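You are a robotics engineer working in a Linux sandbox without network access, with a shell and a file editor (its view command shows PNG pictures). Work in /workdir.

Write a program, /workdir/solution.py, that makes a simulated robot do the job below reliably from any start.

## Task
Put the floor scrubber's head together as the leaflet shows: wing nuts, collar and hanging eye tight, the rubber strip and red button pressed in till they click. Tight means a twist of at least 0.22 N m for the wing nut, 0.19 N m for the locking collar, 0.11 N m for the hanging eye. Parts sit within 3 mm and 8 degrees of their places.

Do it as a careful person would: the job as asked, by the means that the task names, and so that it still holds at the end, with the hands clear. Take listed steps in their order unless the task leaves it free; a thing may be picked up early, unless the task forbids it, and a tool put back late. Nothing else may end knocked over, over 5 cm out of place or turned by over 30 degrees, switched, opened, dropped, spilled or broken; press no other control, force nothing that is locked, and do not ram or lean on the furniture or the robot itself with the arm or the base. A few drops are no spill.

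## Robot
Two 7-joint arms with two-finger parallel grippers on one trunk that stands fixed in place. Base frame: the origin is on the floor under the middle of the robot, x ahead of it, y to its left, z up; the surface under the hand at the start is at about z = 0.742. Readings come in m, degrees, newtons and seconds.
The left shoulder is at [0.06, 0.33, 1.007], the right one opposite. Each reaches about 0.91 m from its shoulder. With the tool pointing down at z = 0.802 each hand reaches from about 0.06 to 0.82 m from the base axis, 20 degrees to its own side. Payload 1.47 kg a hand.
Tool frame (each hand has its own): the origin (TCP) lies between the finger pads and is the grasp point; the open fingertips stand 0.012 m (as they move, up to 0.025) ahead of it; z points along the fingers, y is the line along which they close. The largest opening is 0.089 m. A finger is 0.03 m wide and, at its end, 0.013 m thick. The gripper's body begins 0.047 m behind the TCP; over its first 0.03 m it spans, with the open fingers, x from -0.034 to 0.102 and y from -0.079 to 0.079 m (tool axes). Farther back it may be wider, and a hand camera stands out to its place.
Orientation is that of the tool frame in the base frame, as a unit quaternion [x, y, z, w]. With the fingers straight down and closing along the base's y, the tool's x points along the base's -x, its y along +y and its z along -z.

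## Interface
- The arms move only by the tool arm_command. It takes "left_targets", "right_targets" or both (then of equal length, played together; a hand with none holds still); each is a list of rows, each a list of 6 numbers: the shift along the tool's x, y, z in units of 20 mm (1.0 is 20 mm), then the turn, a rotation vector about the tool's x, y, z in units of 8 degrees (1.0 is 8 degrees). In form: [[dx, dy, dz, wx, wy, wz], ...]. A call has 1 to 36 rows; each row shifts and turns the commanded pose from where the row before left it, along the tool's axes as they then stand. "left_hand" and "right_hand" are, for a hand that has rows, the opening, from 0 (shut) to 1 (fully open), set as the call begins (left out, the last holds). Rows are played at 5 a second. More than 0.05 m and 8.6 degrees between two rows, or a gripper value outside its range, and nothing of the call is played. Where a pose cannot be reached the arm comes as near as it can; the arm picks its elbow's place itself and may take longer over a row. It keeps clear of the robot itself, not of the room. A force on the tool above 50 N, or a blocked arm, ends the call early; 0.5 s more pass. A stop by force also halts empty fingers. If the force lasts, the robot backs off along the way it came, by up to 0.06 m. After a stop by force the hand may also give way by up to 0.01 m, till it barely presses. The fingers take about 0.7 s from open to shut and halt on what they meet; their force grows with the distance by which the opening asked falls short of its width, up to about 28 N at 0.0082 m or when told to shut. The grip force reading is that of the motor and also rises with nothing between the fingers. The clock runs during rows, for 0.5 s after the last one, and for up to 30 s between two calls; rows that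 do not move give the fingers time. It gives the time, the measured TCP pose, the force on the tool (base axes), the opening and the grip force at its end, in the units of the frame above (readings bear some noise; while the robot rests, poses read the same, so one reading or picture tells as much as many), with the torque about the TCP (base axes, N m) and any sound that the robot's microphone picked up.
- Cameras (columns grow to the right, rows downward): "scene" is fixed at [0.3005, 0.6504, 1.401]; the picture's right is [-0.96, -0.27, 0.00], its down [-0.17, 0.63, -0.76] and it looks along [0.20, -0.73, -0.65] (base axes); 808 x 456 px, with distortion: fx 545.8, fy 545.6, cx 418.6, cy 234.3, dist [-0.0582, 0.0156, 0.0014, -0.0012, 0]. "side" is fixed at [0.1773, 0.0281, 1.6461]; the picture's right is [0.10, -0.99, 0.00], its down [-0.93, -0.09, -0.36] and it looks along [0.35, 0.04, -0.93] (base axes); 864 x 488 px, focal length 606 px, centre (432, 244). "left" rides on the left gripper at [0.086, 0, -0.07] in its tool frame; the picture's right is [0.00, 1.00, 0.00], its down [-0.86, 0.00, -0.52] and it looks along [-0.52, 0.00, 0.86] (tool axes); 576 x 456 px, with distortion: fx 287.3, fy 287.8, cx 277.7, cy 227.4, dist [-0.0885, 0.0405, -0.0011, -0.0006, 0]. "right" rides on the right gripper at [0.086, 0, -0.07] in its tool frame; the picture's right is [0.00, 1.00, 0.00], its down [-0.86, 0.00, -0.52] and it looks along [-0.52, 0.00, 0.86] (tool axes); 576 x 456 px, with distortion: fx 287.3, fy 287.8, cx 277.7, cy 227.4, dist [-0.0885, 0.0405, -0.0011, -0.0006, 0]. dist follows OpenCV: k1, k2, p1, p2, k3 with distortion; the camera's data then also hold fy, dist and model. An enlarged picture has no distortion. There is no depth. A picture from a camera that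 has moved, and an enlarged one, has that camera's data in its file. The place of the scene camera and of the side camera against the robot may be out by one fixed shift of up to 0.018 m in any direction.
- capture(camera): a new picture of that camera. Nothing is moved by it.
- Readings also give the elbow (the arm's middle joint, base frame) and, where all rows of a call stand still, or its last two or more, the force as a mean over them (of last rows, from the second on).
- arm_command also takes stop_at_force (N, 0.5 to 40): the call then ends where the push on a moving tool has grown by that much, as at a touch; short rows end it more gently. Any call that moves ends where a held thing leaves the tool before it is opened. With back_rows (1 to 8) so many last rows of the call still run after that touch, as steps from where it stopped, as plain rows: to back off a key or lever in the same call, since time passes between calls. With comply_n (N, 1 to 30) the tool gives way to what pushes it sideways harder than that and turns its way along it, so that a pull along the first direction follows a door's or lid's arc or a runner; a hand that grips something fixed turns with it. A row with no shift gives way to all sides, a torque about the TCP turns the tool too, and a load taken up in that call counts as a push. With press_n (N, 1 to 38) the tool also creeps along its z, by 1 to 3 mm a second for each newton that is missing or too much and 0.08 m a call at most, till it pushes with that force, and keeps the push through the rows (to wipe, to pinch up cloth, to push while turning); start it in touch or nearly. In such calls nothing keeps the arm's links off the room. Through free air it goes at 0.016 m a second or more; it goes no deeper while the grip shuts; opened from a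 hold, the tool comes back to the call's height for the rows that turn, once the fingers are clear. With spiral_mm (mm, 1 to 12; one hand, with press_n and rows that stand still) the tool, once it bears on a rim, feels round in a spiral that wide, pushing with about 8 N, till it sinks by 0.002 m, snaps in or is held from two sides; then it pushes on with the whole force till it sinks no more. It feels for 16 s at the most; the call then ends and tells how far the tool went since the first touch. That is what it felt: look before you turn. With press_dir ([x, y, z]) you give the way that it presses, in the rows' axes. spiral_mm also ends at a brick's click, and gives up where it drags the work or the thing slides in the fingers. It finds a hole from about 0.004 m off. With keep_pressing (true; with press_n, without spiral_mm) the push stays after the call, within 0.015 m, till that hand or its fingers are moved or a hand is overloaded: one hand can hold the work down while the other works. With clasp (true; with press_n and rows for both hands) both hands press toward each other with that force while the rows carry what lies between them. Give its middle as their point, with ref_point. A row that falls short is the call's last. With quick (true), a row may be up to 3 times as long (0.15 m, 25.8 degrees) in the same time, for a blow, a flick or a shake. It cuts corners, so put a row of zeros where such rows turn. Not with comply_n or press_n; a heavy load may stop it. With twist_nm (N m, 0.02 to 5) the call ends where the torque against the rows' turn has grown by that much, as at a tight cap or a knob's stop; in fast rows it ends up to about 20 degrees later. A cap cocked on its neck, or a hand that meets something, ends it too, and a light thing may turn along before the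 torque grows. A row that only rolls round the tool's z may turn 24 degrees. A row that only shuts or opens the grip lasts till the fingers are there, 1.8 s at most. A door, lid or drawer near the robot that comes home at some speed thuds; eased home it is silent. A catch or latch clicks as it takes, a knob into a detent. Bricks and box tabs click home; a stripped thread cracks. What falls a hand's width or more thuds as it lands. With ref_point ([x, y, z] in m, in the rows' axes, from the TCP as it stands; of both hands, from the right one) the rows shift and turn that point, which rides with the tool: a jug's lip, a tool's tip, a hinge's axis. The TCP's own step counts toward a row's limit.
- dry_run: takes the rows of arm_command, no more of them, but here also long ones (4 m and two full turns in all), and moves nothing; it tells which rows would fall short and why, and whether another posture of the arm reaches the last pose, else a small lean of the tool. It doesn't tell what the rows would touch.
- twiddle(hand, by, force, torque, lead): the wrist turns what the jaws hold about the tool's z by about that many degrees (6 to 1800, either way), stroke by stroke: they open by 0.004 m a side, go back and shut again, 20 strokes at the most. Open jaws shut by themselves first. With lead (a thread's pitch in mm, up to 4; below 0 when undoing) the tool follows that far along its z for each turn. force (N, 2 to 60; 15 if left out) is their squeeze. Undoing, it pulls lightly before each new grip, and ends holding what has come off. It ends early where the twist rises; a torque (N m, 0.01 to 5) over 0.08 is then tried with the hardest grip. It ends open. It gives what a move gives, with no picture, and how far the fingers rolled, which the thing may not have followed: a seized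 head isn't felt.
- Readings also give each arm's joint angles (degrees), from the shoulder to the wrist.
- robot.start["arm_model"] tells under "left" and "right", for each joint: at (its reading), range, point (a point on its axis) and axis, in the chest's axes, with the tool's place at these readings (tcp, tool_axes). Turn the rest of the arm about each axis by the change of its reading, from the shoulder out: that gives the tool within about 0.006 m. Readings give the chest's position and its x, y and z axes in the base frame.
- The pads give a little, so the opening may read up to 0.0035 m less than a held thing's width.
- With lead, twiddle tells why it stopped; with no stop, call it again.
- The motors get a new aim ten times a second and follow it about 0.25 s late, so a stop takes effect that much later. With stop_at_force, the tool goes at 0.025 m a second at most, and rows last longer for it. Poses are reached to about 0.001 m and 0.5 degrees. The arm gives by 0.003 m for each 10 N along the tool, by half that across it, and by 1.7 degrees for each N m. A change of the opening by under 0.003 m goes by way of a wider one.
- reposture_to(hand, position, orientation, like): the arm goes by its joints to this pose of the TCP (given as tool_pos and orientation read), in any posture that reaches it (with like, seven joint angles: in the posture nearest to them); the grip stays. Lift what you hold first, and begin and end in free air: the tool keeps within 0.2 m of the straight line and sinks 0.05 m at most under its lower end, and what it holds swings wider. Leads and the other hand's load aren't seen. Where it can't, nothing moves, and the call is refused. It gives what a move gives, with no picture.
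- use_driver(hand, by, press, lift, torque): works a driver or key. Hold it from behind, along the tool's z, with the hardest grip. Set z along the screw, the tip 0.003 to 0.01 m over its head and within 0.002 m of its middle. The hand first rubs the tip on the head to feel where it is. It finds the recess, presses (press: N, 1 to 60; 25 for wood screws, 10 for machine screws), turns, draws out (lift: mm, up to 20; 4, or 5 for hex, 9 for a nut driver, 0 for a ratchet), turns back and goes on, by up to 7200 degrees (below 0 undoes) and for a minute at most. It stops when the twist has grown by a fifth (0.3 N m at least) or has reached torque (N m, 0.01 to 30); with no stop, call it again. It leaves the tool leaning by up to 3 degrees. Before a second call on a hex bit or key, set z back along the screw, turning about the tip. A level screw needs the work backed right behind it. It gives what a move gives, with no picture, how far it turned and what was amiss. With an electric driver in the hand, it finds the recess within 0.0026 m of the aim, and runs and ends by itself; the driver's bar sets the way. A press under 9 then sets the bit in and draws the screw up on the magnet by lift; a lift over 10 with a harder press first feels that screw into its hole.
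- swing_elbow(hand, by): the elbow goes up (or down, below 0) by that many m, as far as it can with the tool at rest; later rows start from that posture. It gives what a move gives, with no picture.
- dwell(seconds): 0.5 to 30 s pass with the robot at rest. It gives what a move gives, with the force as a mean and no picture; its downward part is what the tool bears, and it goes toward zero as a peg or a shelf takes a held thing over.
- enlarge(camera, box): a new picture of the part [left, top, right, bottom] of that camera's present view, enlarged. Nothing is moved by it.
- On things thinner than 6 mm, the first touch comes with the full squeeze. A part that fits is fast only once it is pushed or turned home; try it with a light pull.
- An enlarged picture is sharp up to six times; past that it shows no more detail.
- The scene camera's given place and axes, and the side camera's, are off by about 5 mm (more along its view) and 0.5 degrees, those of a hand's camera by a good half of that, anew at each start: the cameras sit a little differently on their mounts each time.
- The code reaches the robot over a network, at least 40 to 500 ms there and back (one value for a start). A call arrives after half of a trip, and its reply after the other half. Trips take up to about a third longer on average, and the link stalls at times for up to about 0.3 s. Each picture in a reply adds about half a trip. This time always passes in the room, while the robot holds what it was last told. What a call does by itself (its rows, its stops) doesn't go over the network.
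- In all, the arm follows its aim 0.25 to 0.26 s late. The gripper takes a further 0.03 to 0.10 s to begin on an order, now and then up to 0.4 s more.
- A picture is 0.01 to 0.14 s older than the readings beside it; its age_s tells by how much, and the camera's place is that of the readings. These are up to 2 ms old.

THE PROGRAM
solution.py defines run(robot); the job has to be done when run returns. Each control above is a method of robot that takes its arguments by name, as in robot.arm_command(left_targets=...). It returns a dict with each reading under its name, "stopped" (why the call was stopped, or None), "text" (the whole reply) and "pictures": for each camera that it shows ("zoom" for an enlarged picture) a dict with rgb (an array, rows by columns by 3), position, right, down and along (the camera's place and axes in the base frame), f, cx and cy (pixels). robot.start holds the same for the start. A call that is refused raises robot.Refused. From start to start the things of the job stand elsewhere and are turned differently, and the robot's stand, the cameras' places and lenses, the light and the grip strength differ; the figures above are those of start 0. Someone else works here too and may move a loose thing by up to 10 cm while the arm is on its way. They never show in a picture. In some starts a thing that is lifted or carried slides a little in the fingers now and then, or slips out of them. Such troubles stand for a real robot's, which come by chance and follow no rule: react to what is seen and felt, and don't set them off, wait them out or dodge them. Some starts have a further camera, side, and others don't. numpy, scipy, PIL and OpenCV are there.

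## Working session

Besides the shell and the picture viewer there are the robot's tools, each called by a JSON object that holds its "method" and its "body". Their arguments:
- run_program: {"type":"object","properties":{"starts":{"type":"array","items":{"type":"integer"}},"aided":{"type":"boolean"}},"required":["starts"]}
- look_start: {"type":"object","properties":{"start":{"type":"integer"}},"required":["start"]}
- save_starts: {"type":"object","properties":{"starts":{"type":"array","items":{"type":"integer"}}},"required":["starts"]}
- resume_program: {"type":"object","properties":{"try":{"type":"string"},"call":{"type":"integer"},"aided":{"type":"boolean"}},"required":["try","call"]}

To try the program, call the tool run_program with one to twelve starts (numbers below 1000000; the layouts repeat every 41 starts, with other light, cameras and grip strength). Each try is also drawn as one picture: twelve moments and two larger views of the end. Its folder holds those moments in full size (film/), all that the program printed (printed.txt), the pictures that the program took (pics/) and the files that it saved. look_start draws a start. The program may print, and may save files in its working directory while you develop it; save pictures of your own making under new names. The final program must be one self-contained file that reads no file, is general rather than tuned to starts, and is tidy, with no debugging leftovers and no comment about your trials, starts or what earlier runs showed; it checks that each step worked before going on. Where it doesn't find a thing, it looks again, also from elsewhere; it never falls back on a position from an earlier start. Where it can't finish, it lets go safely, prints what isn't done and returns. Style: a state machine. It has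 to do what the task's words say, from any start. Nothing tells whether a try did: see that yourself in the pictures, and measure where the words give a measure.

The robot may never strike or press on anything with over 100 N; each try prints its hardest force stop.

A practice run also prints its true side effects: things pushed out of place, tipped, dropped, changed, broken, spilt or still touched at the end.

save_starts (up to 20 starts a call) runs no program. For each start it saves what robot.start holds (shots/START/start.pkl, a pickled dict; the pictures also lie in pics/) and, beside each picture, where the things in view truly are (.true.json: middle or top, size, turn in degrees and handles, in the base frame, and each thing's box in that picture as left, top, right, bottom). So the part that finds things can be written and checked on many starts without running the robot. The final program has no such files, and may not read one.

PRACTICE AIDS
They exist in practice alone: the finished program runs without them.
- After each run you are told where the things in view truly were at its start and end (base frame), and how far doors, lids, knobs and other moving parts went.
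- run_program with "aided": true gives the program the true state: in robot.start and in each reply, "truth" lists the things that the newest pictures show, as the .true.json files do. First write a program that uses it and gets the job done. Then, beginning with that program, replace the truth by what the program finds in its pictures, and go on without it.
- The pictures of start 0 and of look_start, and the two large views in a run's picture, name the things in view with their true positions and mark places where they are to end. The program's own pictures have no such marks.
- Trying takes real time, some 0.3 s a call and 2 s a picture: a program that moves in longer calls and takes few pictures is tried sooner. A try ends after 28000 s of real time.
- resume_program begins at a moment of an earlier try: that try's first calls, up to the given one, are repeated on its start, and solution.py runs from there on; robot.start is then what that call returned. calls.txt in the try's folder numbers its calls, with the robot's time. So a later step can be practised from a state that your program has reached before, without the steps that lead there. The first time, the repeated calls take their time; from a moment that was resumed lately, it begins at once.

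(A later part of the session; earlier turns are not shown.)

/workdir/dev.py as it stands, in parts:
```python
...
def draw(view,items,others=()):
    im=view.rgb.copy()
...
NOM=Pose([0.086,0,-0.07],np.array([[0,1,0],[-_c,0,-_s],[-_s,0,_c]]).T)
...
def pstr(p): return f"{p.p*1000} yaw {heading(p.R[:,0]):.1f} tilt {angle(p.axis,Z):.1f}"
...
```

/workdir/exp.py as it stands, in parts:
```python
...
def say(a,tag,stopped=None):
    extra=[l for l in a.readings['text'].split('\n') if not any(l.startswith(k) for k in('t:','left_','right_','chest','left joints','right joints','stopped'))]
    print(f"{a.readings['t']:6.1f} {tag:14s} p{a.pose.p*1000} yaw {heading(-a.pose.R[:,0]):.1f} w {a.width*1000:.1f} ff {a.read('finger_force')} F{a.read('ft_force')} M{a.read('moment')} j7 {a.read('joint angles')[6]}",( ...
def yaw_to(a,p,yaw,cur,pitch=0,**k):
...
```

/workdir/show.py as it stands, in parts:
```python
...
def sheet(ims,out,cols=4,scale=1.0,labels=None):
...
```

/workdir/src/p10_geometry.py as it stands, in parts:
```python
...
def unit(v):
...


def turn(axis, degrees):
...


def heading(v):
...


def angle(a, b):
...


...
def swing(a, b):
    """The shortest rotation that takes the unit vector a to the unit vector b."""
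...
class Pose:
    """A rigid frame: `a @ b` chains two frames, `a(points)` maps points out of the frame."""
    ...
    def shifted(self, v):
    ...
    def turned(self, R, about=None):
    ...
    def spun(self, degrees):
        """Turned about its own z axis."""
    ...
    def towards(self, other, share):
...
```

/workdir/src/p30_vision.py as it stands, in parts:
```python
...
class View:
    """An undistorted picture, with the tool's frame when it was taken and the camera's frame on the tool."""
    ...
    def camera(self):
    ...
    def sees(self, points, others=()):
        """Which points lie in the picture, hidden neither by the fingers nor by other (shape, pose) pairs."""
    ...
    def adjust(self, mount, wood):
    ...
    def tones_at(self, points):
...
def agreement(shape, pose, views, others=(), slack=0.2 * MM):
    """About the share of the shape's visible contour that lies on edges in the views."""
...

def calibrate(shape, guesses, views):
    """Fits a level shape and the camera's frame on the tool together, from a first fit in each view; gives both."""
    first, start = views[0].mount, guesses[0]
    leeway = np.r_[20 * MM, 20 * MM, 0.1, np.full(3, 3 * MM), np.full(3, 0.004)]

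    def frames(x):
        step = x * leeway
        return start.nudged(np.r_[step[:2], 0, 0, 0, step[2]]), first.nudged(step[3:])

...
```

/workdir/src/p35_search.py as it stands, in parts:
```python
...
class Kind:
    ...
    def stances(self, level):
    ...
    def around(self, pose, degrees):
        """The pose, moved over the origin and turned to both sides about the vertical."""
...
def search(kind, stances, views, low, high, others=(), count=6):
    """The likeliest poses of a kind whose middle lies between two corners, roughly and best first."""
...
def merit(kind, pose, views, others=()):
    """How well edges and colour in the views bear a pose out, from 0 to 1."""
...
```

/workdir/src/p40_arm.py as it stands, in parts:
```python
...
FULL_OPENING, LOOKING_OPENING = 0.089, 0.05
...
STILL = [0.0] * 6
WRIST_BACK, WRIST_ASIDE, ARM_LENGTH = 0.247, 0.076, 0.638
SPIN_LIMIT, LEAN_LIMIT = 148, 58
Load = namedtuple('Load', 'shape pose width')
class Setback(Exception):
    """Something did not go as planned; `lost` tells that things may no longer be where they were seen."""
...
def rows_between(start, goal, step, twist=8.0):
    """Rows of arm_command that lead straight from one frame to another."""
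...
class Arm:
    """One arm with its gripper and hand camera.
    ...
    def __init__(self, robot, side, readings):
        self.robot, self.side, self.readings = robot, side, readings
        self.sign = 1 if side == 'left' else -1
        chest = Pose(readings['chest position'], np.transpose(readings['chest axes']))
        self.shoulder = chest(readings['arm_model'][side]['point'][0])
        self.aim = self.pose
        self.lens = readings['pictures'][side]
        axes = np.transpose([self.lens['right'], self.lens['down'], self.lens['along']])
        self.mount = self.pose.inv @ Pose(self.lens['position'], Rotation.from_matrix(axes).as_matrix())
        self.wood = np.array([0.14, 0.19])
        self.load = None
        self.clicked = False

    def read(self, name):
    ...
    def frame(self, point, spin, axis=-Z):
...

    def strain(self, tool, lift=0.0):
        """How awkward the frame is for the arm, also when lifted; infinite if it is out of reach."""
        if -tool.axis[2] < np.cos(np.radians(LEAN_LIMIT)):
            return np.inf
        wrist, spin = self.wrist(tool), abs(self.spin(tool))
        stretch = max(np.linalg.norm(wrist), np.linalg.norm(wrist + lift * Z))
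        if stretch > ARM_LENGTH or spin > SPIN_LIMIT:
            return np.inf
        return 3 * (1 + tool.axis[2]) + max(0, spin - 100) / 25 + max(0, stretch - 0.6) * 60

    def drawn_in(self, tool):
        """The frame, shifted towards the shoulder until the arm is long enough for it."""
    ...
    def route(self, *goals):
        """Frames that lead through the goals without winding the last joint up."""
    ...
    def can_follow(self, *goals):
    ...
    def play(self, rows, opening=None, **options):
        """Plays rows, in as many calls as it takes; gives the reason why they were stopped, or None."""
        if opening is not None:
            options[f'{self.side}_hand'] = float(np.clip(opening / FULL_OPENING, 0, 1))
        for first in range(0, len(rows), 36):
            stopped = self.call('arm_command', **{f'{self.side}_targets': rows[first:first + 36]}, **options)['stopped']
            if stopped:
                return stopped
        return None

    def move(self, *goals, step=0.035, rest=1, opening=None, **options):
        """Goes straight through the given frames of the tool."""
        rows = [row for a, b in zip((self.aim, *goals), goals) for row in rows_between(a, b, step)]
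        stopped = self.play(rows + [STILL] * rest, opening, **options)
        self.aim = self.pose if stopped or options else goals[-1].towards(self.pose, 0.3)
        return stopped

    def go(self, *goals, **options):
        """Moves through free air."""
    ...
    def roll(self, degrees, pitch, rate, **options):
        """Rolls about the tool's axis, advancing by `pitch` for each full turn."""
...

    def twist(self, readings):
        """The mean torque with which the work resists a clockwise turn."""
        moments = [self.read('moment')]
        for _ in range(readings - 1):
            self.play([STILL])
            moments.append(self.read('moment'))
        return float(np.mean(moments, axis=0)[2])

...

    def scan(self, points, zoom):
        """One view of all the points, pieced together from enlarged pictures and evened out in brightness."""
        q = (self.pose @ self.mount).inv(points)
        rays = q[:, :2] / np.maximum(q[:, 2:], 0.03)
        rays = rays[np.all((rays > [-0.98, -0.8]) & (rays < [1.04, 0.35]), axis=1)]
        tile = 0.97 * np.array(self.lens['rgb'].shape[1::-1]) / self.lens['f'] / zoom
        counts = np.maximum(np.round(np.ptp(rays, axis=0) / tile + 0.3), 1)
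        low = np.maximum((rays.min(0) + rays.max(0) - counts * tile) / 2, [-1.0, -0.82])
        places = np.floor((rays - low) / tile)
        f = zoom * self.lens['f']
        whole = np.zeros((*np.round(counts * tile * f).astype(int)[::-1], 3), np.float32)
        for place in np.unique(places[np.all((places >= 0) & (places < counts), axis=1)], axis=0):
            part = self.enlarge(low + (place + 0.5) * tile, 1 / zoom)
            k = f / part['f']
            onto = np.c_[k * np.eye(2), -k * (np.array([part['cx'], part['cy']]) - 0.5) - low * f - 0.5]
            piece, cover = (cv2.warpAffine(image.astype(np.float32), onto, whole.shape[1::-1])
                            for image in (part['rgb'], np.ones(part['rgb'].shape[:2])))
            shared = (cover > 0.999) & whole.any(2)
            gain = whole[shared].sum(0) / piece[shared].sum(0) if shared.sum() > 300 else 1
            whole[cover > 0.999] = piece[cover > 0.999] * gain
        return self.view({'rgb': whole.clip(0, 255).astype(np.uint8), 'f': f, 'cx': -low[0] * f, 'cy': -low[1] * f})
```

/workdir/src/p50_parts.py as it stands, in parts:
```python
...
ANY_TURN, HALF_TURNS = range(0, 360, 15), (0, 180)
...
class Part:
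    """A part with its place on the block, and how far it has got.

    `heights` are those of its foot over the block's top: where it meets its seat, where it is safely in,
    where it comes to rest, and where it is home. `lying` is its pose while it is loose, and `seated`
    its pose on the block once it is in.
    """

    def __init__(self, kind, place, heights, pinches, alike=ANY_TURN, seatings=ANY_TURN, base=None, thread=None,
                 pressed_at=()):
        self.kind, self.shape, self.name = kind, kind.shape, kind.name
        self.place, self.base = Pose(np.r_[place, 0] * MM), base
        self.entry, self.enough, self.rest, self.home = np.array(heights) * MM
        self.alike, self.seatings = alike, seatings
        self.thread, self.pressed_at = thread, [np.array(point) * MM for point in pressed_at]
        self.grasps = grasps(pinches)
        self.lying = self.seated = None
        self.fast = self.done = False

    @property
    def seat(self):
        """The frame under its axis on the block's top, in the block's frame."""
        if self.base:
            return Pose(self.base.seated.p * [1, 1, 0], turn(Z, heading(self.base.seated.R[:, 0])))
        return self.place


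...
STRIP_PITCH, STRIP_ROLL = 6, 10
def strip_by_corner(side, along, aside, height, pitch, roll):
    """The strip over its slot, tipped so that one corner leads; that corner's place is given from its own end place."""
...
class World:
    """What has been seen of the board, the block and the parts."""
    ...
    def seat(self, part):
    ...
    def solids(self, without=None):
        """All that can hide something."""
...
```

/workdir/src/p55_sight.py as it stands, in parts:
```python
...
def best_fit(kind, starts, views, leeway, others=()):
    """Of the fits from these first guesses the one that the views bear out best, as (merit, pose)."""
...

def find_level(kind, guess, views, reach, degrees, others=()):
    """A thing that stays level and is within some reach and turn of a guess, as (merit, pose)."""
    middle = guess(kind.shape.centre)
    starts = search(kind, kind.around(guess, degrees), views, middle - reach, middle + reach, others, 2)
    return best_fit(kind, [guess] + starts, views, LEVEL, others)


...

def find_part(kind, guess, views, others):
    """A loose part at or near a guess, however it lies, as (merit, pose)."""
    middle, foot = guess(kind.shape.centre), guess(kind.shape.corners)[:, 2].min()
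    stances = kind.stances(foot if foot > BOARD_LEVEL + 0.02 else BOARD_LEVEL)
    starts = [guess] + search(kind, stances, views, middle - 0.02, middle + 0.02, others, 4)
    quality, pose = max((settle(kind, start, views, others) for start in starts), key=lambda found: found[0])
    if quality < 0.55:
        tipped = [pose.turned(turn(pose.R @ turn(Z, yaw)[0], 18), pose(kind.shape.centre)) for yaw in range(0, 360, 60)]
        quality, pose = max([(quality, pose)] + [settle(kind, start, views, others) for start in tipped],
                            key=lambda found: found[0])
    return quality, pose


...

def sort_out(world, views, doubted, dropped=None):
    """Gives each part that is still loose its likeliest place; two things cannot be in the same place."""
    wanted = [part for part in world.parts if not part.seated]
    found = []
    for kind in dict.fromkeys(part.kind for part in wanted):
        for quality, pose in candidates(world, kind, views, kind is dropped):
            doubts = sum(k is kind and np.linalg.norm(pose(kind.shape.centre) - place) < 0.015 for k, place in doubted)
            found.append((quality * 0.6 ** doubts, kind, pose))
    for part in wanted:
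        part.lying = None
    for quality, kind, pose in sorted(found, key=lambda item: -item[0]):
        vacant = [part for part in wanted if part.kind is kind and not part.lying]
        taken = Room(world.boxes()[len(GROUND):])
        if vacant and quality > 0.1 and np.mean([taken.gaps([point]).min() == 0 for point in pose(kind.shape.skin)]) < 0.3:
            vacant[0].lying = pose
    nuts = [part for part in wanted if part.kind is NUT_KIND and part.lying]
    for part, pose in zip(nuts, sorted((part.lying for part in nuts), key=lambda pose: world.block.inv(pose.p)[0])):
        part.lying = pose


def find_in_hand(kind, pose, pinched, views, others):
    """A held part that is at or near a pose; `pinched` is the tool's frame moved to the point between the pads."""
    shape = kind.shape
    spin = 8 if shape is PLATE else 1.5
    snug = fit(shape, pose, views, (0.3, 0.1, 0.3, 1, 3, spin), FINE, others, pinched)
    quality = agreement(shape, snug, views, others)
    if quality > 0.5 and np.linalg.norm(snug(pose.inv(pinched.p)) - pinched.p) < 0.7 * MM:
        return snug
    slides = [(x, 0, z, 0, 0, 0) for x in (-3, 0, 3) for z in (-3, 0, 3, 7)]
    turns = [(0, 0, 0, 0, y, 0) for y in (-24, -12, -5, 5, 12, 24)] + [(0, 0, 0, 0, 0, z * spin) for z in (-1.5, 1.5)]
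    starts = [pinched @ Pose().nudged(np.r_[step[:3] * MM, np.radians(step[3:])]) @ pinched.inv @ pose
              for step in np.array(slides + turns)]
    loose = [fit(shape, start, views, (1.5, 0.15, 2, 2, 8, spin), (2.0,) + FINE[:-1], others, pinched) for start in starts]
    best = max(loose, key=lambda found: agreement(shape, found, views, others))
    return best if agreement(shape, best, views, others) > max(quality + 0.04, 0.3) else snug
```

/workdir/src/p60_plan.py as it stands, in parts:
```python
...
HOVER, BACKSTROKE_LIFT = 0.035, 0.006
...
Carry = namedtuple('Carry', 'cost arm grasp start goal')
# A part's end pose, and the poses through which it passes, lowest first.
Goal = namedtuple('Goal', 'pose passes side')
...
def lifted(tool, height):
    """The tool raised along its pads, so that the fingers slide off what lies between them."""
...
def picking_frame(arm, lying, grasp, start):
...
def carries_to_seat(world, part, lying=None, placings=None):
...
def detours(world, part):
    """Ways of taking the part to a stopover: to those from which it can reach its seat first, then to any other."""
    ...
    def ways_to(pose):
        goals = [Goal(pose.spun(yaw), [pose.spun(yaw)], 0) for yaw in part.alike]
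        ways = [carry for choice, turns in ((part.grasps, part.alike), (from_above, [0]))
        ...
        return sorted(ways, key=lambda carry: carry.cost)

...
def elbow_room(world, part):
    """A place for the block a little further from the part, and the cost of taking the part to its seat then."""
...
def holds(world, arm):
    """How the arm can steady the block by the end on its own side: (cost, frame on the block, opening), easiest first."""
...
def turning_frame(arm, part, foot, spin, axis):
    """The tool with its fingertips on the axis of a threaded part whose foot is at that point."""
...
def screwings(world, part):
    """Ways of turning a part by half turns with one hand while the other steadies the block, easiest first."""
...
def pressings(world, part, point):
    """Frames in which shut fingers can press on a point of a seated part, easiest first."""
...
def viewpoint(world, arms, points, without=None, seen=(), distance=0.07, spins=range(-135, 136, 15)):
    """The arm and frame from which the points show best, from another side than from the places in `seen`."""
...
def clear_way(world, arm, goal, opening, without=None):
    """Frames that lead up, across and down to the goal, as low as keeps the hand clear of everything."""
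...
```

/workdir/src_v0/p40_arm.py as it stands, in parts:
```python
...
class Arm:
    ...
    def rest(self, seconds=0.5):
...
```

```bash
cd /workdir && cat > src/p70_job.py <<'EOF'


# ---------------------------------------------------------------- the job

MOST_SETBACKS = 10
MOST_HOPS = 18


class State(Enum):
    """Each state is the method of Job of that name, which gives the state that follows."""
    SURVEY = 'survey'
    CALIBRATE = 'calibrate'
    SORT = 'sort'
    CHOOSE = 'choose'
    LOOK = 'look'
    PLAN = 'plan'
    MAKE_ROOM = 'make_room'
    PICK = 'pick'
    SET_DOWN = 'set_down'
    CARRY = 'carry'
    INSERT = 'insert'
    INSERT_STRIP = 'insert_strip'
    CHECK = 'check'
    SCREW = 'screw'
    PRESS = 'press'
    RECOVER = 'recover'
    FINISH = 'finish'


class Job:
    def __init__(self, robot):
        readings = dict(robot.start)
        self.arms = [Arm(robot, side, readings) for side in ('left', 'right')]
        self.world = World(self.arms)
        self.part = self.world.parts[0]
        self.setbacks = self.surveys = self.stopovers = 0
        self.calibrated = self.lost = self.room_made = False
        self.scans, self.views, self.doubted = {}, [], []
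        self.way = self.origin = self.holder = self.block_goal = None

    def run(self):
        state = State.SURVEY
        while state:
            try:
                state = getattr(self, state.value)()
            except Setback as setback:
                print(f'{self.part.name}, {state.value}: {setback}')
                self.setbacks += 1
                self.lost |= setback.lost
                state = State.RECOVER if self.setbacks < MOST_SETBACKS else State.FINISH

    # ---- moves and looks that the states share

    def travel(self, arm, goal, opening=None, without=None):
        """Takes a hand to a frame, after parking the other one unless that steadies the block."""
        other = self.arms[arm is self.arms[0]]
        if other is not self.holder:
            self.park(other)
        self.cross(arm, goal, opening, without)

    def cross(self, arm, goal, opening=None, without=None):
        frames = clear_way(self.world, arm, goal, opening, without) if self.world.board else arm.route(goal)
        arm.go(*frames, opening=None if arm.load else opening, rest=2)

    def park(self, arm):
        parked = arm.frame(np.array([0.42, arm.sign * 0.42, 1.06]), 0)
        if arm.aim.gap(parked)[0] > 0.02:
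            self.cross(arm, parked)

    def visit(self, points, without=None, seen=(), arms=None, **options):
        """Brings a hand camera close to the points; gives that arm."""
        arm, tool = viewpoint(self.world, arms or self.arms, points, without, [view.camera.p for view in seen], **options)
        self.travel(arm, tool, LOOKING_OPENING)
        return arm

    def sight_block(self, arm, spot):
        """Finds the block anew from where the hand is; gives the views, that of the spot on the block first."""
        world = self.world
        views = [arm.look(world.block(spot), 0.075)] + [arm.look(world.block((x, 0, 0)), 0.1) for x in (-0.1, 0.1)]
        quality, pose = find_level(BLOCK_KIND, world.block, views, 0.012, 4, world.solids()[1:])
        if quality < 0.3:
            raise Setback('the block is not where it was', lost=True)
        world.block = pose
        return views

    def sight_load(self, arm):
        """Finds how the held part sits in the fingers now."""
        pose = arm.pose @ arm.load.pose
        pinched = Pose(pose(self.way.grasp.point), arm.pose.R)
        others = [solid for solid in self.world.solids() if solid[0] is not self.part.shape]
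        pose = find_in_hand(self.part.kind, pose, pinched, arm.look_over(self.part.shape, pose, 0.012), others)
        arm.load = arm.load._replace(pose=arm.pose.inv @ pose)

    def sight_seat(self, arm):
        """Finds the part's seat anew, unless the camera sees the block's top at too flat an angle."""
        world, base = self.world, self.part.base
        if self.sees_from_above(arm, arm.pose):
            views = self.sight_block(arm, self.part.seat(self.part.entry * Z))
            if base:
                plate = fit(PLATE, world.block @ base.seated, views, (0.6, 0.6, 0, 0, 0, 0.6), FINE, world.solids(base)[1:])
                base.seated = world.block.inv @ plate

    def sees_from_above(self, arm, tool):
        return angle(tool(arm.mount.p) - self.world.seat(self.part).p, Z) < 58

    def holding(self, arm, pose):
        """The tool's frame that puts the held part at a pose over its seat."""
        return self.world.block @ Pose(self.part.seat.p, self.way.goal.pose.R) @ pose @ arm.load.pose.inv

    def held_pose(self, arm):
        """Where the held part is over its seat."""
        return (self.world.block @ Pose(self.part.seat.p, self.way.goal.pose.R)).inv @ arm.pose @ arm.load.pose

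    def let_go(self, arm):
        """Opens the fingers a little, if they hold anything, and lifts them off."""
        arm.load = None
        if arm.squeezing:
            arm.grip(arm.width + 8 * MM)
        if arm is self.holder:
            self.holder = None
        if arm.pose.p[2] < 0.92:
            arm.move(arm.drawn_in(lifted(arm.pose, HOVER)), step=0.012)

    def steady(self, arm, hold, opening):
        """Grips the block by its end."""
        self.travel(arm, lifted(self.world.block @ hold, HOVER), opening)
        self.sight_block(arm, hold.p)
        if arm.feel(self.world.block @ hold, 4, 5 * MM):
            raise Setback('something is in the way beside the block', lost=True)
        self.holder = arm
        if abs(arm.grip(0) - 0.0575) > 4 * MM:
            raise Setback('the fingers missed the block', lost=True)

    # ---- finding everything

    def survey(self):
        """Scans the bench with both hand cameras, each time from slightly different places."""
        dx, dy = 0.04 * turn(Z, 120 * self.surveys)[0, :2] * bool(self.surveys)
        self.surveys += 1
        for arm, y in zip(self.arms, (0.22, -0.10)):
            area = np.array(list(itertools.product(np.linspace(0.43, 0.79, 7), y + np.linspace(-0.28, 0.28, 10), [0.75])))
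            near, far = np.array([0.55 + dx, y + dy, 1.09]), np.array([0.62 - abs(dx), y - dy, 1.08])
            self.scans[arm] = []
            for tool in (arm.frame(near, -140 * arm.sign), arm.frame(far, -heading(far - arm.shoulder), unit(0.1 * X - Z))):
                self.travel(arm, arm.drawn_in(tool), 0.0)
                self.scans[arm].append(arm.scan(area, 2.7))
        views = sum(self.scans.values(), [])
        blocks = search(BLOCK_KIND, BLOCK_KIND.stances(BLOCK_LEVEL - 0.0225), views, (0.47, -0.25), (0.78, 0.33), count=3)
        if not blocks:
            raise Setback('the block was not seen', lost=True)
        self.world.block = best_fit(BLOCK_KIND, blocks, views, LEVEL)[1] if self.calibrated else blocks[0]
        if not self.calibrated:
            level = BOARD_KIND.around(Pose(BOARD_LEVEL * Z), 4)
            self.world.board = search(BOARD_KIND, level, views, (0.5, -0.15), (0.75, 0.25), [(BLOCK, self.world.block)])[0]
        self.lost = False
        return State.SORT if self.calibrated else State.CALIBRATE

    def calibrate(self):
        """Measures how each camera sits on its hand, by looking at the block from three sides."""
        world = self.world
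        for arm in self.arms[::-1]:
            along = arm.sign * np.sign(world.block.R[1, 0]) * X
            views, guesses = [], []
            for spin in np.array([-105, 0, 105]) * arm.sign:
                self.visit(world.block([0.03 * along]), arms=[arm], distance=0.1, spins=(spin - 15, spin, spin + 15))
                pair = [arm.look(world.block(x * along), 0.11) for x in (0.09, -0.04)]
                views += pair
                guesses += [find_level(BLOCK_KIND, world.block, pair, 0.016, 4)[1]] * 2
            block, mount = calibrate(BLOCK, guesses, views)
            if min(agreement(BLOCK, block, views[k:k + 2]) for k in (0, 2, 4)) < 0.35:
                raise Setback('the views of the block do not agree', lost=True)
            world.block, arm.mount = block, mount
            for view in self.scans[arm]:
                view.mount = mount
        block = [(BLOCK, world.block)]
        world.board = find_level(BOARD_KIND, world.board, sum(self.scans.values(), []), 0.015, 2, block)[1]
        top = world.board(list(itertools.product(np.linspace(-0.1, 0.1, 20), np.linspace(-0.22, 0.22, 44), [0])))
        for arm, scans in self.scans.items():
            tones = np.concatenate([view.tones_at(top)[view.sees(top, block)] for view in scans])
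            arm.wood = arm.wood + np.median(tones, axis=0)[1:]
            for view in scans:
                view.adjust(arm.mount, arm.wood)
        self.calibrated = True
        return State.SORT

    def sort(self):
        dropped = self.part.kind if self.origin else None
        sort_out(self.world, sum(self.scans.values(), []), self.doubted, dropped)
        return State.CHOOSE

    def choose(self):
        """Goes on with the first part of the leaflet that is not done."""
        part = next((part for part in self.world.parts if not part.done), None)
        if part is None:
            return State.FINISH
        if part is not self.part:
            self.part, self.setbacks, self.stopovers, self.room_made, self.origin = part, 0, 0, False, None
        return State.CHECK if part.seated else State.LOOK

    # ---- taking a part to its seat

    def look(self):
        """Measures the loose part closely, from two sides."""
        part = self.part
        if not part.lying:
            raise Setback('it was not seen', lost=True)
        self.views = []
        for _ in range(2):
            arm = self.visit(part.lying(part.shape.skin), part, self.views)
            self.views += arm.look_over(part.shape, part.lying, 0.03)
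        quality, pose = find_part(part.kind, part.lying, self.views, self.world.solids(part))
        if quality < 0.25:
            self.doubted.append((part.kind, part.lying(part.shape.centre)))
            raise Setback('it is not where it was seen', lost=True)
        part.lying = pose
        return State.PLAN

    def followable(self, ways, frame):
        """The first of the ways that the arm can really follow; after setbacks the very first are passed over."""
        passed = None
        for count, way in enumerate(itertools.islice(ways, 20)):
            start = picking_frame(way.arm, self.part.lying, way.grasp, way.start)
            ends = [frame @ pose @ way.grasp.tool for pose in way.goal.passes]
            if way.arm.can_follow(lifted(start, HOVER), start, lifted(ends[0], HOVER), *ends):
                passed = way
                if count >= self.setbacks - 1:
                    break
        return passed

    def plan(self):
        """Chooses hand and grasp: straight to the seat if that can be, else by way of a stopover."""
        world, part = self.world, self.part
        self.way = self.followable(carries_to_seat(world, part), world.block)
        cost = self.way.cost if self.way else np.inf
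        if cost > 12 and not self.room_made and world.block.gap(part.lying)[0] < 0.18:
            self.block_goal, eased = elbow_room(world, part)
            if eased < cost - 4:
                return State.MAKE_ROOM
        if not self.way and self.stopovers < 4:
            self.stopovers += 1
            self.way = self.followable(detours(world, part), Pose())
        if not self.way:
            raise Setback('no hand can take it as it lies', lost=True)
        return State.PICK

    def make_room(self):
        """Slides the block a little away from the part."""
        self.room_made = True
        shift = self.block_goal.p - self.world.block.p
        options = [(cost, arm, hold, opening) for arm in self.arms for cost, hold, opening in holds(self.world, arm)[:1]]
        if options:
            _, arm, hold, opening = min(options, key=lambda option: option[0])
            self.steady(arm, hold, opening)
            arm.feel(arm.pose.shifted(shift), 10, 3 * MM)
            self.world.block = arm.pose @ hold.inv
            self.world.block = Pose([*self.world.block.p[:2], BLOCK_LEVEL], turn(Z, heading(self.world.block.R[:, 0])))
            self.let_go(arm)
            self.sight_block(arm, hold.p)
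        return State.LOOK

    def pick(self):
        """Takes a last look from just above the part, comes down on it feeling its way, grips and lifts."""
        part, (_, arm, grasp, start, goal) = self.part, self.way
        self.travel(arm, lifted(picking_frame(arm, part.lying, grasp, start), HOVER), grasp.opening)
        views, others = arm.look_over(part.shape, part.lying, 0.02), self.world.solids(part)
        part.lying = fit(part.shape, part.lying, views + self.views, (0.7, 0.7, 0.5, 0, 0, 2), FINE, others)
        shown = np.any([view.sees(part.lying(part.shape.skin), others) for view in views], axis=0).mean()
        if shown > 0.4 and merit(part.kind, part.lying, views, others) < 0.13:
            raise Setback('it has been moved', lost=True)
        tool = picking_frame(arm, part.lying, grasp, start)
        if not arm.feel(lifted(tool, 5 * MM), 3, 4 * MM):
            arm.feel(tool, 2.5)
        if arm.pose.gap(tool)[0] > 3.5 * MM:
            raise Setback('the fingers met something on the way down')
        if abs(arm.grip(0) - grasp.width) > min(3.5 * MM, 0.6 * grasp.width):
            raise Setback('the fingers did not close on it as expected')
        held = arm.pose.inv @ part.lying.spun(start[0])
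        point = held(grasp.point)
        held = held.turned(swing(held.R @ grasp.tool.R[:, 1], Y), point).shifted(-point[1] * Y)
        arm.load, self.origin, part.lying = Load(part.shape, held, arm.width), arm.pose @ held, None
        arm.clicked = False
        arm.go(lifted(tool, HOVER), step=0.007, rest=2)
        self.sight_load(arm)
        return State.SET_DOWN if goal.side is None else State.CARRY

    def put_down(self, arm, pose):
        """Sets the held part down at a pose on the bench."""
        tool = pose @ arm.load.pose.inv
        self.travel(arm, lifted(tool, HOVER))
        if not arm.feel(lifted(tool, 5 * MM), 3, 4 * MM):
            arm.feel(lifted(tool, -1.5 * MM), 2)
        self.part.lying = arm.pose @ arm.load.pose
        self.let_go(arm)

    def set_down(self):
        self.put_down(self.way.arm, self.way.goal.pose)
        return State.LOOK

    def carry(self):
        """Brings the part over its seat, and measures both there."""
        world, part, arm = self.world, self.part, self.way.arm
        over = Pose((part.entry + 0.016) * Z)
        if not self.sees_from_above(arm, self.holding(arm, over)):
            self.visit(world.seat(part)([part.entry * Z]), arms=[arm], distance=0.09)
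            self.sight_seat(arm)
            self.sight_load(arm)
        self.travel(arm, self.holding(arm, over))
        self.sight_seat(arm)
        self.sight_load(arm)
        if arm.strain(self.holding(arm, Pose()), slack=0.008) == np.inf:
            raise Setback('it has turned too far in the fingers')
        return State.INSERT_STRIP if part.shape is STRIP else State.INSERT

    def release_in_seat(self, arm):
        part, height = self.part, self.held_pose(arm).p[2]
        part.seated = Pose(part.seat.p + min(height, part.rest) * Z, self.way.goal.pose.R)
        part.fast = arm.clicked
        self.let_go(arm)
        return State.CHECK

    def insert(self):
        """Lowers the part into its seat; where it meets the rim, lifts it, measures again and tries close by."""
        part, arm = self.part, self.way.arm
        for hop in range(MOST_HOPS):
            aside = 0.4 * MM * np.sqrt(max(hop - 1, 0)) * turn(Z, 137.5 * hop)[0]
            arm.go(self.holding(arm, Pose(aside + (part.entry + 2.5 * MM) * Z)), step=0.008)
            bottom = self.holding(arm, Pose(aside + (part.rest - 0.7 * MM) * Z))
            arm.feel(bottom, 2)
            if part.enough < self.held_pose(arm).p[2] < part.entry - 1.5 * MM:
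                arm.feel(bottom, 5)
            if self.held_pose(arm).p[2] < part.enough:
                return self.release_in_seat(arm)
            arm.go(self.holding(arm, Pose((part.entry + 5 * MM) * Z)), step=0.005, rest=2)
            if hop % 3 == 0:
                self.sight_seat(arm)
            self.sight_load(arm)
        arm.go(self.holding(arm, Pose((part.entry + 0.016) * Z)))
        raise Setback('it does not go in')

    def insert_strip(self):
        """Sets one corner into the slot, squares the strip up in it, slides it to the end and lowers the rest."""
        part, arm, side = self.part, self.way.arm, self.way.goal.side

        def at(along, aside, height, pitch=STRIP_PITCH, roll=STRIP_ROLL):
            return self.holding(arm, strip_by_corner(side, along, aside, height, pitch, roll))

        for _ in range(4):
            arm.go(at(4, -1.4, 10), at(4, -1.4, 3), step=0.006)
            arm.feel(at(4, -1.4, -4), 2)
            touch = self.held_pose(arm)((-0.1, side * 2.9 * MM, 0))[2] / MM
            arm.move(at(4, 1.4, touch - 0.7), at(4, 0.6, -3.5, roll=0), step=1 * MM, twist=2.5)
            arm.move(at(-2.5, 0.3, -3.5, roll=0), step=2 * MM)
            arm.move(at(-2.5, 0.2, -3.5, 0, 0), twist=0.7)
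            arm.feel(at(-2.5, 0.2, -11.5, 0, 0), 7)
            self.sight_load(arm)
            if arm.clicked or self.held_pose(arm)([(-0.1, 0, 0), (0.1, 0, 0)])[:, 2].max() < part.enough:
                return self.release_in_seat(arm)
            arm.go(lifted(arm.pose, 0.022), step=0.005, rest=2)
            self.sight_seat(arm)
            self.sight_load(arm)
        raise Setback('it does not go in')

    # ---- making it fast

    def check(self):
        """Looks from two sides at how the part sits, and tells from that what is left to do."""
        world, part, views = self.world, self.part, []
        for _ in range(2):
            arm = self.visit((world.block @ part.seated)(part.shape.skin[part.shape.skin[:, 2] > 0.012]), part, views)
            views += self.sight_block(arm, part.seated(part.shape.centre))[:3 if part.shape.radius > 0.05 else 1]
        quality, seated = find_seated(world, part, views)
        height = seated.p[2]
        if quality < 0.2 or np.linalg.norm((seated.p - part.seat.p)[:2]) > 2.5 * MM or angle(seated.axis, Z) > 7 \
                or height > part.enough + 1 * MM:
            if not part.engaged:
                part.lying, part.seated = world.block @ seated, None
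            raise Setback('it does not sit in its seat', lost=part.engaged)
        part.seated = Pose(seated.p, turn(Z, heading(seated.R[:, 0])))
        if not part.fast and (part.thread or part.pressed_at):
            return State.SCREW if part.thread else State.PRESS
        if height > part.home + 1.8 * MM:
            part.fast = False
            if not part.engaged:
                part.lying, part.seated = world.block @ seated, None
            raise Setback('it is not fully home')
        part.seated.p[2], part.done = part.home, True
        return State.CHOOSE

    def screw(self):
        """Turns the part down by half turns, while the other hand steadies the block, until the twist is there."""
        world, part, thread = self.world, self.part, self.part.thread
        ways = screwings(world, part)
        if not ways:
            raise Setback('the hands have no room to turn it', lost=True)
        _, worker, holder, hold, opening, axis, last = ways[min(self.setbacks // 2, len(ways) - 1)]
        self.steady(holder, hold, opening)
        height = part.seated.p[2]

        def at(spin):
            return turning_frame(worker, part, world.seat(part)(height * Z), spin, axis)

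        wings = heading((world.block @ part.seated).R[:, 0]) - heading(at(0).R[:, 0])
        spin = last + 180 - (0 if part.kind.round else (last - wings) % 180)
        self.travel(worker, lifted(at(spin), HOVER), thread.opening * MM)
        self.sight_block(worker, part.seated.p)
        if worker.feel(at(spin), 4, 4 * MM):
            raise Setback('the fingers met something on the way down')
        part.engaged, turns, twists = True, 0.0, []
        while not part.fast:
            if turns > (part.rest - part.home) / (thread.pitch * MM) + 3:
                raise Setback('it does not get tight')
            if abs(worker.grip(0) - thread.width * MM) > 0.5 * thread.width * MM:
                raise Setback('the fingers did not close on it as expected')
            part.fast = self.stroke(worker, last, height - part.home < 0.7 * thread.pitch * MM, twists)
            now = worker.spin(worker.pose)
            turns += (spin - now) / 360
            height, spin = max(height - thread.pitch * MM * (spin - now) / 360, part.home), now
            part.seated = Pose(part.seat.p + height * Z, turn(Z, heading(world.block.R.T @ worker.pose.R[:, 0])))
            if not part.fast and spin < last + 4:
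                worker.turn_back(lifted(at(spin), BACKSTROKE_LIFT), at(spin + 180), thread.opening * MM)
                spin += 180
        self.let_go(worker)
        self.cross(worker, worker.drawn_in(lifted(worker.pose, 0.03)))
        self.let_go(holder)
        return State.CHECK

    def stroke(self, arm, last, near_home, twists):
        """Turns the gripped part as far as the spin `last`, in small steps once it is snug; tells whether it is tight.

        `twists` are those measured since it became snug.
        """
        thread = self.part.thread
        if not twists and not arm.roll(arm.spin(arm.pose) - last, thread.pitch * MM, 8 if near_home else 20, twist_nm=0.12):
            if arm.twist(1) < 0.12:
                return False
        while True:
            twists.append(arm.twist(3))
            if twists[-1] > thread.twist or (len(twists) >= 8 and np.mean(twists[-8:]) > 0.8 * thread.twist):
                return True
            if len(twists) >= 6 and max(twists[-6:]) < 0.07:
                twists.clear()
                return False
            if arm.spin(arm.pose) < last + 4:
                return False
            arm.roll(5, 0, 5)

    def press(self):
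        """Presses on the part with shut fingers, harder each time, until it clicks."""
        world, part = self.world, self.part
        for force, point in itertools.product((10, 25), part.pressed_at):
            ways = pressings(world, part, point)
            if not ways:
                raise Setback('no hand has room to press it', lost=True)
            _, arm, tool = ways[0]
            self.travel(arm, lifted(tool, 0.02), 0.0)
            arm.clicked, part.engaged = False, True
            arm.go(lifted(tool, 4 * MM), step=0.008)
            arm.feel(lifted(tool, part.home - part.seated.p[2] - 0.4 * MM * force - 2 * MM), force)
            arm.go(lifted(tool, 0.02), step=0.012)
            if arm.clicked:
                break
        part.fast = True
        return State.CHECK

    # ---- when things go wrong, and the end

    def recover(self):
        """Puts back what is held and frees the hands; then looks for whatever has been lost sight of."""
        for arm in sorted(self.arms, key=lambda arm: arm is self.holder):
            if arm.load:
                arm.move(arm.drawn_in(lifted(arm.pose, 0.02)), step=0.007)
                self.put_down(arm, self.origin)
            self.let_go(arm)
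        return State.SURVEY if self.lost else State.CHOOSE

    def finish(self):
        """Leaves the hands empty and clear, and tells what is not done."""
        for arm in sorted(self.arms, key=lambda arm: arm is self.holder):
            if arm.load:
                arm.move(arm.pose.shifted((BOARD_LEVEL - arm.pose.p[2]) * Z), step=3 * MM, stop_at_force=3)
            self.let_go(arm)
        for arm in self.arms:
            try:
                self.park(arm)
            except Setback:
                arm.move(arm.drawn_in(lifted(arm.pose, 0.1)))
        missing = [part.name for part in self.world.parts if not part.done]
        print('Not done: ' + ', '.join(missing) if missing else 'The scrubber head is put together.')


def run(robot):
    Job(robot).run()
EOF
python - <<'EOF'
p='/workdir/src/p40_arm.py'; s=open(p).read()
s=s.replace("        self.clicked = False\n","        self.clicked = self.squeezing = False\n")
s=s.replace('''            options[f'{self.side}_hand'] = float(np.clip(opening / FULL_OPENING, 0, 1))
''','''            options[f'{self.side}_hand'] = float(np.clip(opening / FULL_OPENING, 0, 1))
            self.squeezing = opening == 0
''')
s=s.replace('''    def move(self, *goals, step=0.035, rest=1, opening=None, **options):
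        """Goes straight through the given frames of the tool."""
        rows = [row for a, b in zip((self.aim, *goals), goals) for row in rows_between(a, b, step)]
''','''    def move(self, *goals, step=0.035, twist=8.0, rest=1, opening=None, **options):
        """Goes straight through the given frames of the tool, by at most `step` m and `twist` degrees a row."""
        rows = [row for a, b in zip((self.aim, *goals), goals) for row in rows_between(a, b, step, twist)]
''')
s=s.replace("def strain(self, tool, lift=0.0):","def strain(self, tool, lift=0.0, slack=0.0):")
s=s.replace("if -tool.axis[2] < np.cos(np.radians(LEAN_LIMIT)):","if -tool.axis[2] < np.cos(np.radians(LEAN_LIMIT + slack * 1500)):")
s=s.replace("if stretch > ARM_LENGTH or spin > SPIN_LIMIT:","if stretch > ARM_LENGTH + slack or spin > SPIN_LIMIT + slack * 1500:")
s=s.replace('''    def twist(self, readings):''','''    def turn_back(self, lift, goal, opening):
        """Opens, rises to one frame, rolls half a turn back and comes down to the other."""
        rows = (rows_between(self.aim, lift, 0.01) + [STILL] + [[0, 0, 0, 0, 0, -22.5 / 8]] * 8
                + rows_between(lift.spun(-180), goal, 0.01) + [STILL])
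        stopped = self.play(rows, opening)
        self.aim = self.pose if stopped else goal.towards(self.pose, 0.3)
        if stopped or self.pose.gap(goal)[0] > 4 * MM:
            raise Setback('the hand could not turn back')

    def twist(self, readings):''')
s=s.replace('''    def scan(self, points, zoom):''','''    def look_over(self, shape, pose, margin):
        """As many enlarged views along a shape as show all of it well."""
        count = int(shape.radius / 0.05) + 1
        return [self.look(pose(shape.centre + shape.radius * ((2 * k + 1) / count - 1) * X), 2 * shape.radius / count + margin)
                for k in range(count)]

    def scan(self, points, zoom):''')
open(p,'w').write(s)
p='/workdir/src/p50_parts.py'; s=open(p).read()
s=s.replace("self.fast = self.done = False","self.engaged = self.fast = self.done = False")
s=s.replace('''its pose on the block once it is in.
''','''its pose on the block once it is in. It is `engaged` once turning or pressing has begun, and `fast` when that is over.
''')
open(p,'w').write(s)
p='/workdir/src/p60_plan.py'; s=open(p).read()
s=s.replace("# A part's end pose, and the poses through which it passes, lowest first.","# A part's end pose, poses through which it passes, and the side on which it leads into a seat (None if it is no seat).")
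s=s.replace("[pose.spun(yaw)], 0) for yaw","[pose.spun(yaw)], None) for yaw")
open(p,'w').write(s)
p='/workdir/src/p55_sight.py'; s=open(p).read()
s+='''

def find_seated(world, part, views):
    """A part in its seat, as (merit, pose on the block)."""
    heights = np.linspace(part.home, part.enough, int((part.enough - part.home) / (4 * MM)) + 2)
    yaws = (0,) if part.kind.round or part.seatings is HALF_TURNS else range(0, 180, 20)
    guesses = [world.block @ Pose(part.seat.p + height * Z, part.seated.R).spun(yaw) for height in heights for yaw in yaws]
    others, spin = world.solids(part), 15 if len(yaws) > 1 else 1
    rough = [fit(part.shape, guess, views, (0.3, 0.3, 3, 0, 0, spin), (2.0, 1.0), others) for guess in guesses]
    best = max(rough, key=lambda pose: agreement(part.shape, pose, views, others, 0.4 * MM))
    best = fit(part.shape, best, views, (0.7, 0.7, 2, 2, 2, spin), FINE, others)
    return merit(part.kind, best, views, others), world.block.inv @ best
'''
open(p,'w').write(s)
EOF
cat > devrun.py <<'EOF'
"""development wrapper: logs states, fits and forces"""
import sys,os,time,traceback
import dev
from dev import *
LOG=[]; NS=vars(dev)
def pack(v): return dict(raw=cv2.imencode('.jpg',v.rgb,[1,93])[1],f=v.f,centre=v.centre,tool=(v.tool.p,v.tool.R),mount=(v.mount.p,v.mount.R),wood=v.wood,blind=[(p.p,p.R) for _,p in v.blind])
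SH={id(NS[n]):n for n in('BLOCK','PLATE','NUT','COLLET','COLLAR','EYE','BUTTON','STRIP','BOARD')}
CUR={}
def note(tag,shape,pose,views,others,guess=None,**k):
    LOG.append(dict(tag=tag,t=CUR['job'].arms[0].readings['t'],shape=SH[id(shape)],pose=(pose.p,pose.R),guess=guess and (guess.p,guess.R),views=[pack(v) for v in views if v.size[0]<700],others=[(SH[id(s)],p.p,p.R) for s,p in others],**k))
    return len(LOG)-1
def rel(a,b):
    d=a.inv@b; return f"d{d.p*1000} r{Rotation.from_matrix(d.R).as_rotvec(degrees=True)}"
def terr(name,pose,shape):
    T=[t for t in CUR['job'].arms[0].readings.get('truth',[]) if t['name']==name.replace('red','colour')]
    if not T: return ''
    t=min(T,key=lambda t:np.linalg.norm(pose(shape.centre)-t['centre'])); return f"err{(pose(shape.centre)-t['centre'])*1000} tt{t['tilt']}"
def hook(name,after):
    f=NS[name]
    if hasattr(f,'hooked'): return
    def g(*a,**k):
        r=f(*a,**k); after(r,*a,**k); return r
    g.hooked=1; NS[name]=g
def P(*a): print('     ',*a,flush=True)
hook('find_part',lambda r,kind,guess,views,others:P('part #%d'%note('part',kind.shape,r[1],views,others,guess),'q%.2f'%r[0],pstr(r[1]),terr(kind.name,r[1],kind.shape)))
hook('find_level',lambda r,kind,guess,views,reach,deg,others=():P(SH[id(kind.shape)],'#%d'%note('level',kind.shape,r[1],views,others,guess),'q%.2f'%r[0],'moved',(guess.inv@r[1]).p[:2]*1000,'%.2f'%heading((guess.inv@r[1]).R[:,0])))
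hook('find_in_hand',lambda r,kind,pose,pinched,views,others:P('hand #%d'%note('hand',kind.shape,r,views,others,pose,pinched=(pinched.p,pinched.R)),'q%.2f'%agreement(kind.shape,r,views,others),rel(pinched,r@pose.inv@pinched),terr(kind.name,r,kind.shape)))
hook('find_seated',lambda r,world,part,views:P('seated #%d'%note('seated',part.shape,world.block@r[1],views,world.solids(part)),'q%.2f'%r[0],pstr(part.seat.inv@r[1]),terr(part.name,world.block@r[1],part.shape)))
hook('calibrate',lambda r,shape,guesses,views:P('mount',rel(NOM,r[1]),[round(agreement(shape,r[0],[v]),2) for v in views],note('cal',shape,r[0],views,[])))
hook('sort_out',lambda r,world,*a:[P(p.name,pstr(p.lying),terr(p.name,p.lying,p.shape)) if p.lying else P(p.name,'NOT FOUND') for p in world.parts if not p.seated])
_feel,_twist,_grip,_call,_follow=Arm.feel,Arm.twist,Arm.grip,Arm.call,Arm.can_follow
def feel(s,goal,force,step=MM):
    r=_feel(s,goal,force,step); j=CUR['job']
    P('feel',force,'TOUCH' if r else 'free','off',(s.pose.p-goal.p)*1000,'F',s.read('ft_force'),('held '+pstr(j.held_pose(s))) if s.load and j.way.goal.side is not None else ''); return r
def twist(s,n):
    r=_twist(s,n)
    if n>1: P('twist %.3f spin %.0f w %.1f'%(r,s.spin(s.pose),s.width*1000),'F',s.read('ft_force'))
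    return r
def call(s,control,**k):
    r=_call(s,control,**k); CUR['calls']+=1
    x=[l for l in r['text'].split('\n') if 'heard' in l or 'reach' in l]
    if x or (r.get('stopped') and 'as much as' not in r['stopped']): P('!!',s.side,control,(r.get('stopped') or '')[:150],[l[:200] for l in x])
    return r
def follow(s,*g):
    r=_follow(s,*g)
    if not r: P('dry run failed')
    return r
def grip(s,o):
    r=_grip(s,o)
    if o==0 and CUR['state']!='screw': P('grip w %.1f'%(r*1000),'ff',s.read('finger_force'))
    elif o==0: CUR['ws'].append(round(r*1000,1))
    return r
Arm.feel,Arm.twist,Arm.call,Arm.can_follow,Arm.grip=feel,twist,call,follow,grip
def wrap_state(name):
    f=getattr(Job,name)
    def g(self):
        CUR['state']=name; CUR['ws']=[]
        print(f"[{self.arms[0].readings['t']:.0f}s real {time.time()-CUR['t0']:.0f} c{CUR['calls']}] {name.upper()} {self.part.name}",flush=True)
        if name=='pick':
            w=self.way; g_=w.grasp; T=picking_frame(w.arm,self.part.lying,g_,w.start)
            P(w.arm.side,'cost %.1f'%w.cost,'w%.1f'%(g_.width*1000),'point in tool',g_.tool.inv(g_.point)*1000,'lean %.0f'%(angle(g_.tool.axis,-Z)*np.sign(g_.tool.R[2,0])),'picklean %.0f spin %.0f'%(angle(T.axis,-Z),w.arm.spin(T)),w.start,'side',w.goal.side)
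        try: return f(self)
        finally:
            if CUR['ws']: P('widths',CUR['ws'])
    setattr(Job,name,g)
for s in State: wrap_state(s.value)
def devrun(robot,only=None,setup=None):
    LOG.clear(); j=Job(robot); CUR.update(job=j,t0=time.time(),calls=0)
    if only is not None:
        for i,p in enumerate(j.world.parts): p.done=i not in only
    if setup: setup(j)
    try: j.run()
    except Exception: traceback.print_exc(file=sys.stdout)
    pickle.dump(LOG,open('log.pkl','wb'))
EOF
cat > solution.py <<'EOF'
import sys; sys.path.insert(0,'/workdir')
from devrun import devrun
def run(robot): devrun(robot)
EOF
cat > lv.py <<'EOF'
"""lv.py run ids [cols scale] : draw logged fits"""
from dev import *
import dev
def load(run): return pickle.load(open(sorted(glob.glob(f'/workdir/runs/{run}*/log.pkl'))[-1] if '_' not in run else f'/workdir/runs/{run}/log.pkl','rb'))
def views_of(e):
    V=[]
    for l in e['views']:
        v=View(dict(rgb=cv2.imdecode(l['raw'],1),f=l['f'],cx=l['centre'][0]+.5,cy=l['centre'][1]+.5),Pose(*l['tool']),Pose(*l['mount']),l['wood']); v.blind=[(FINGER,Pose(*b)) for b in l['blind']]; V.append(v)
    return V
def others_of(e): return [(getattr(dev,n),Pose(p,R)) for n,p,R in e['others']]
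if __name__=='__main__':
    ims=[];lab=[]
    for spec in sys.argv[1].split('+'):
        run,ids=spec.split(':'); L=load(run)
        for i in ids.split(','):
            i,*ks=i.split('.'); e=L[int(i)]
            for k,v in enumerate(views_of(e)):
                if ks and str(k) not in ks: continue
                ims.append(draw(v,[(getattr(dev,e['shape']),Pose(*e['pose']))],others_of(e))); lab.append(f"{i}.{k} {e['tag']}")
    sheet(ims,'v/a.png',int(sys.argv[2]) if len(sys.argv)>2 else 4,float(sys.argv[3]) if len(sys.argv)>3 else .6,lab)
EOF
python -c "import devrun"
```

```text
(no output)
```

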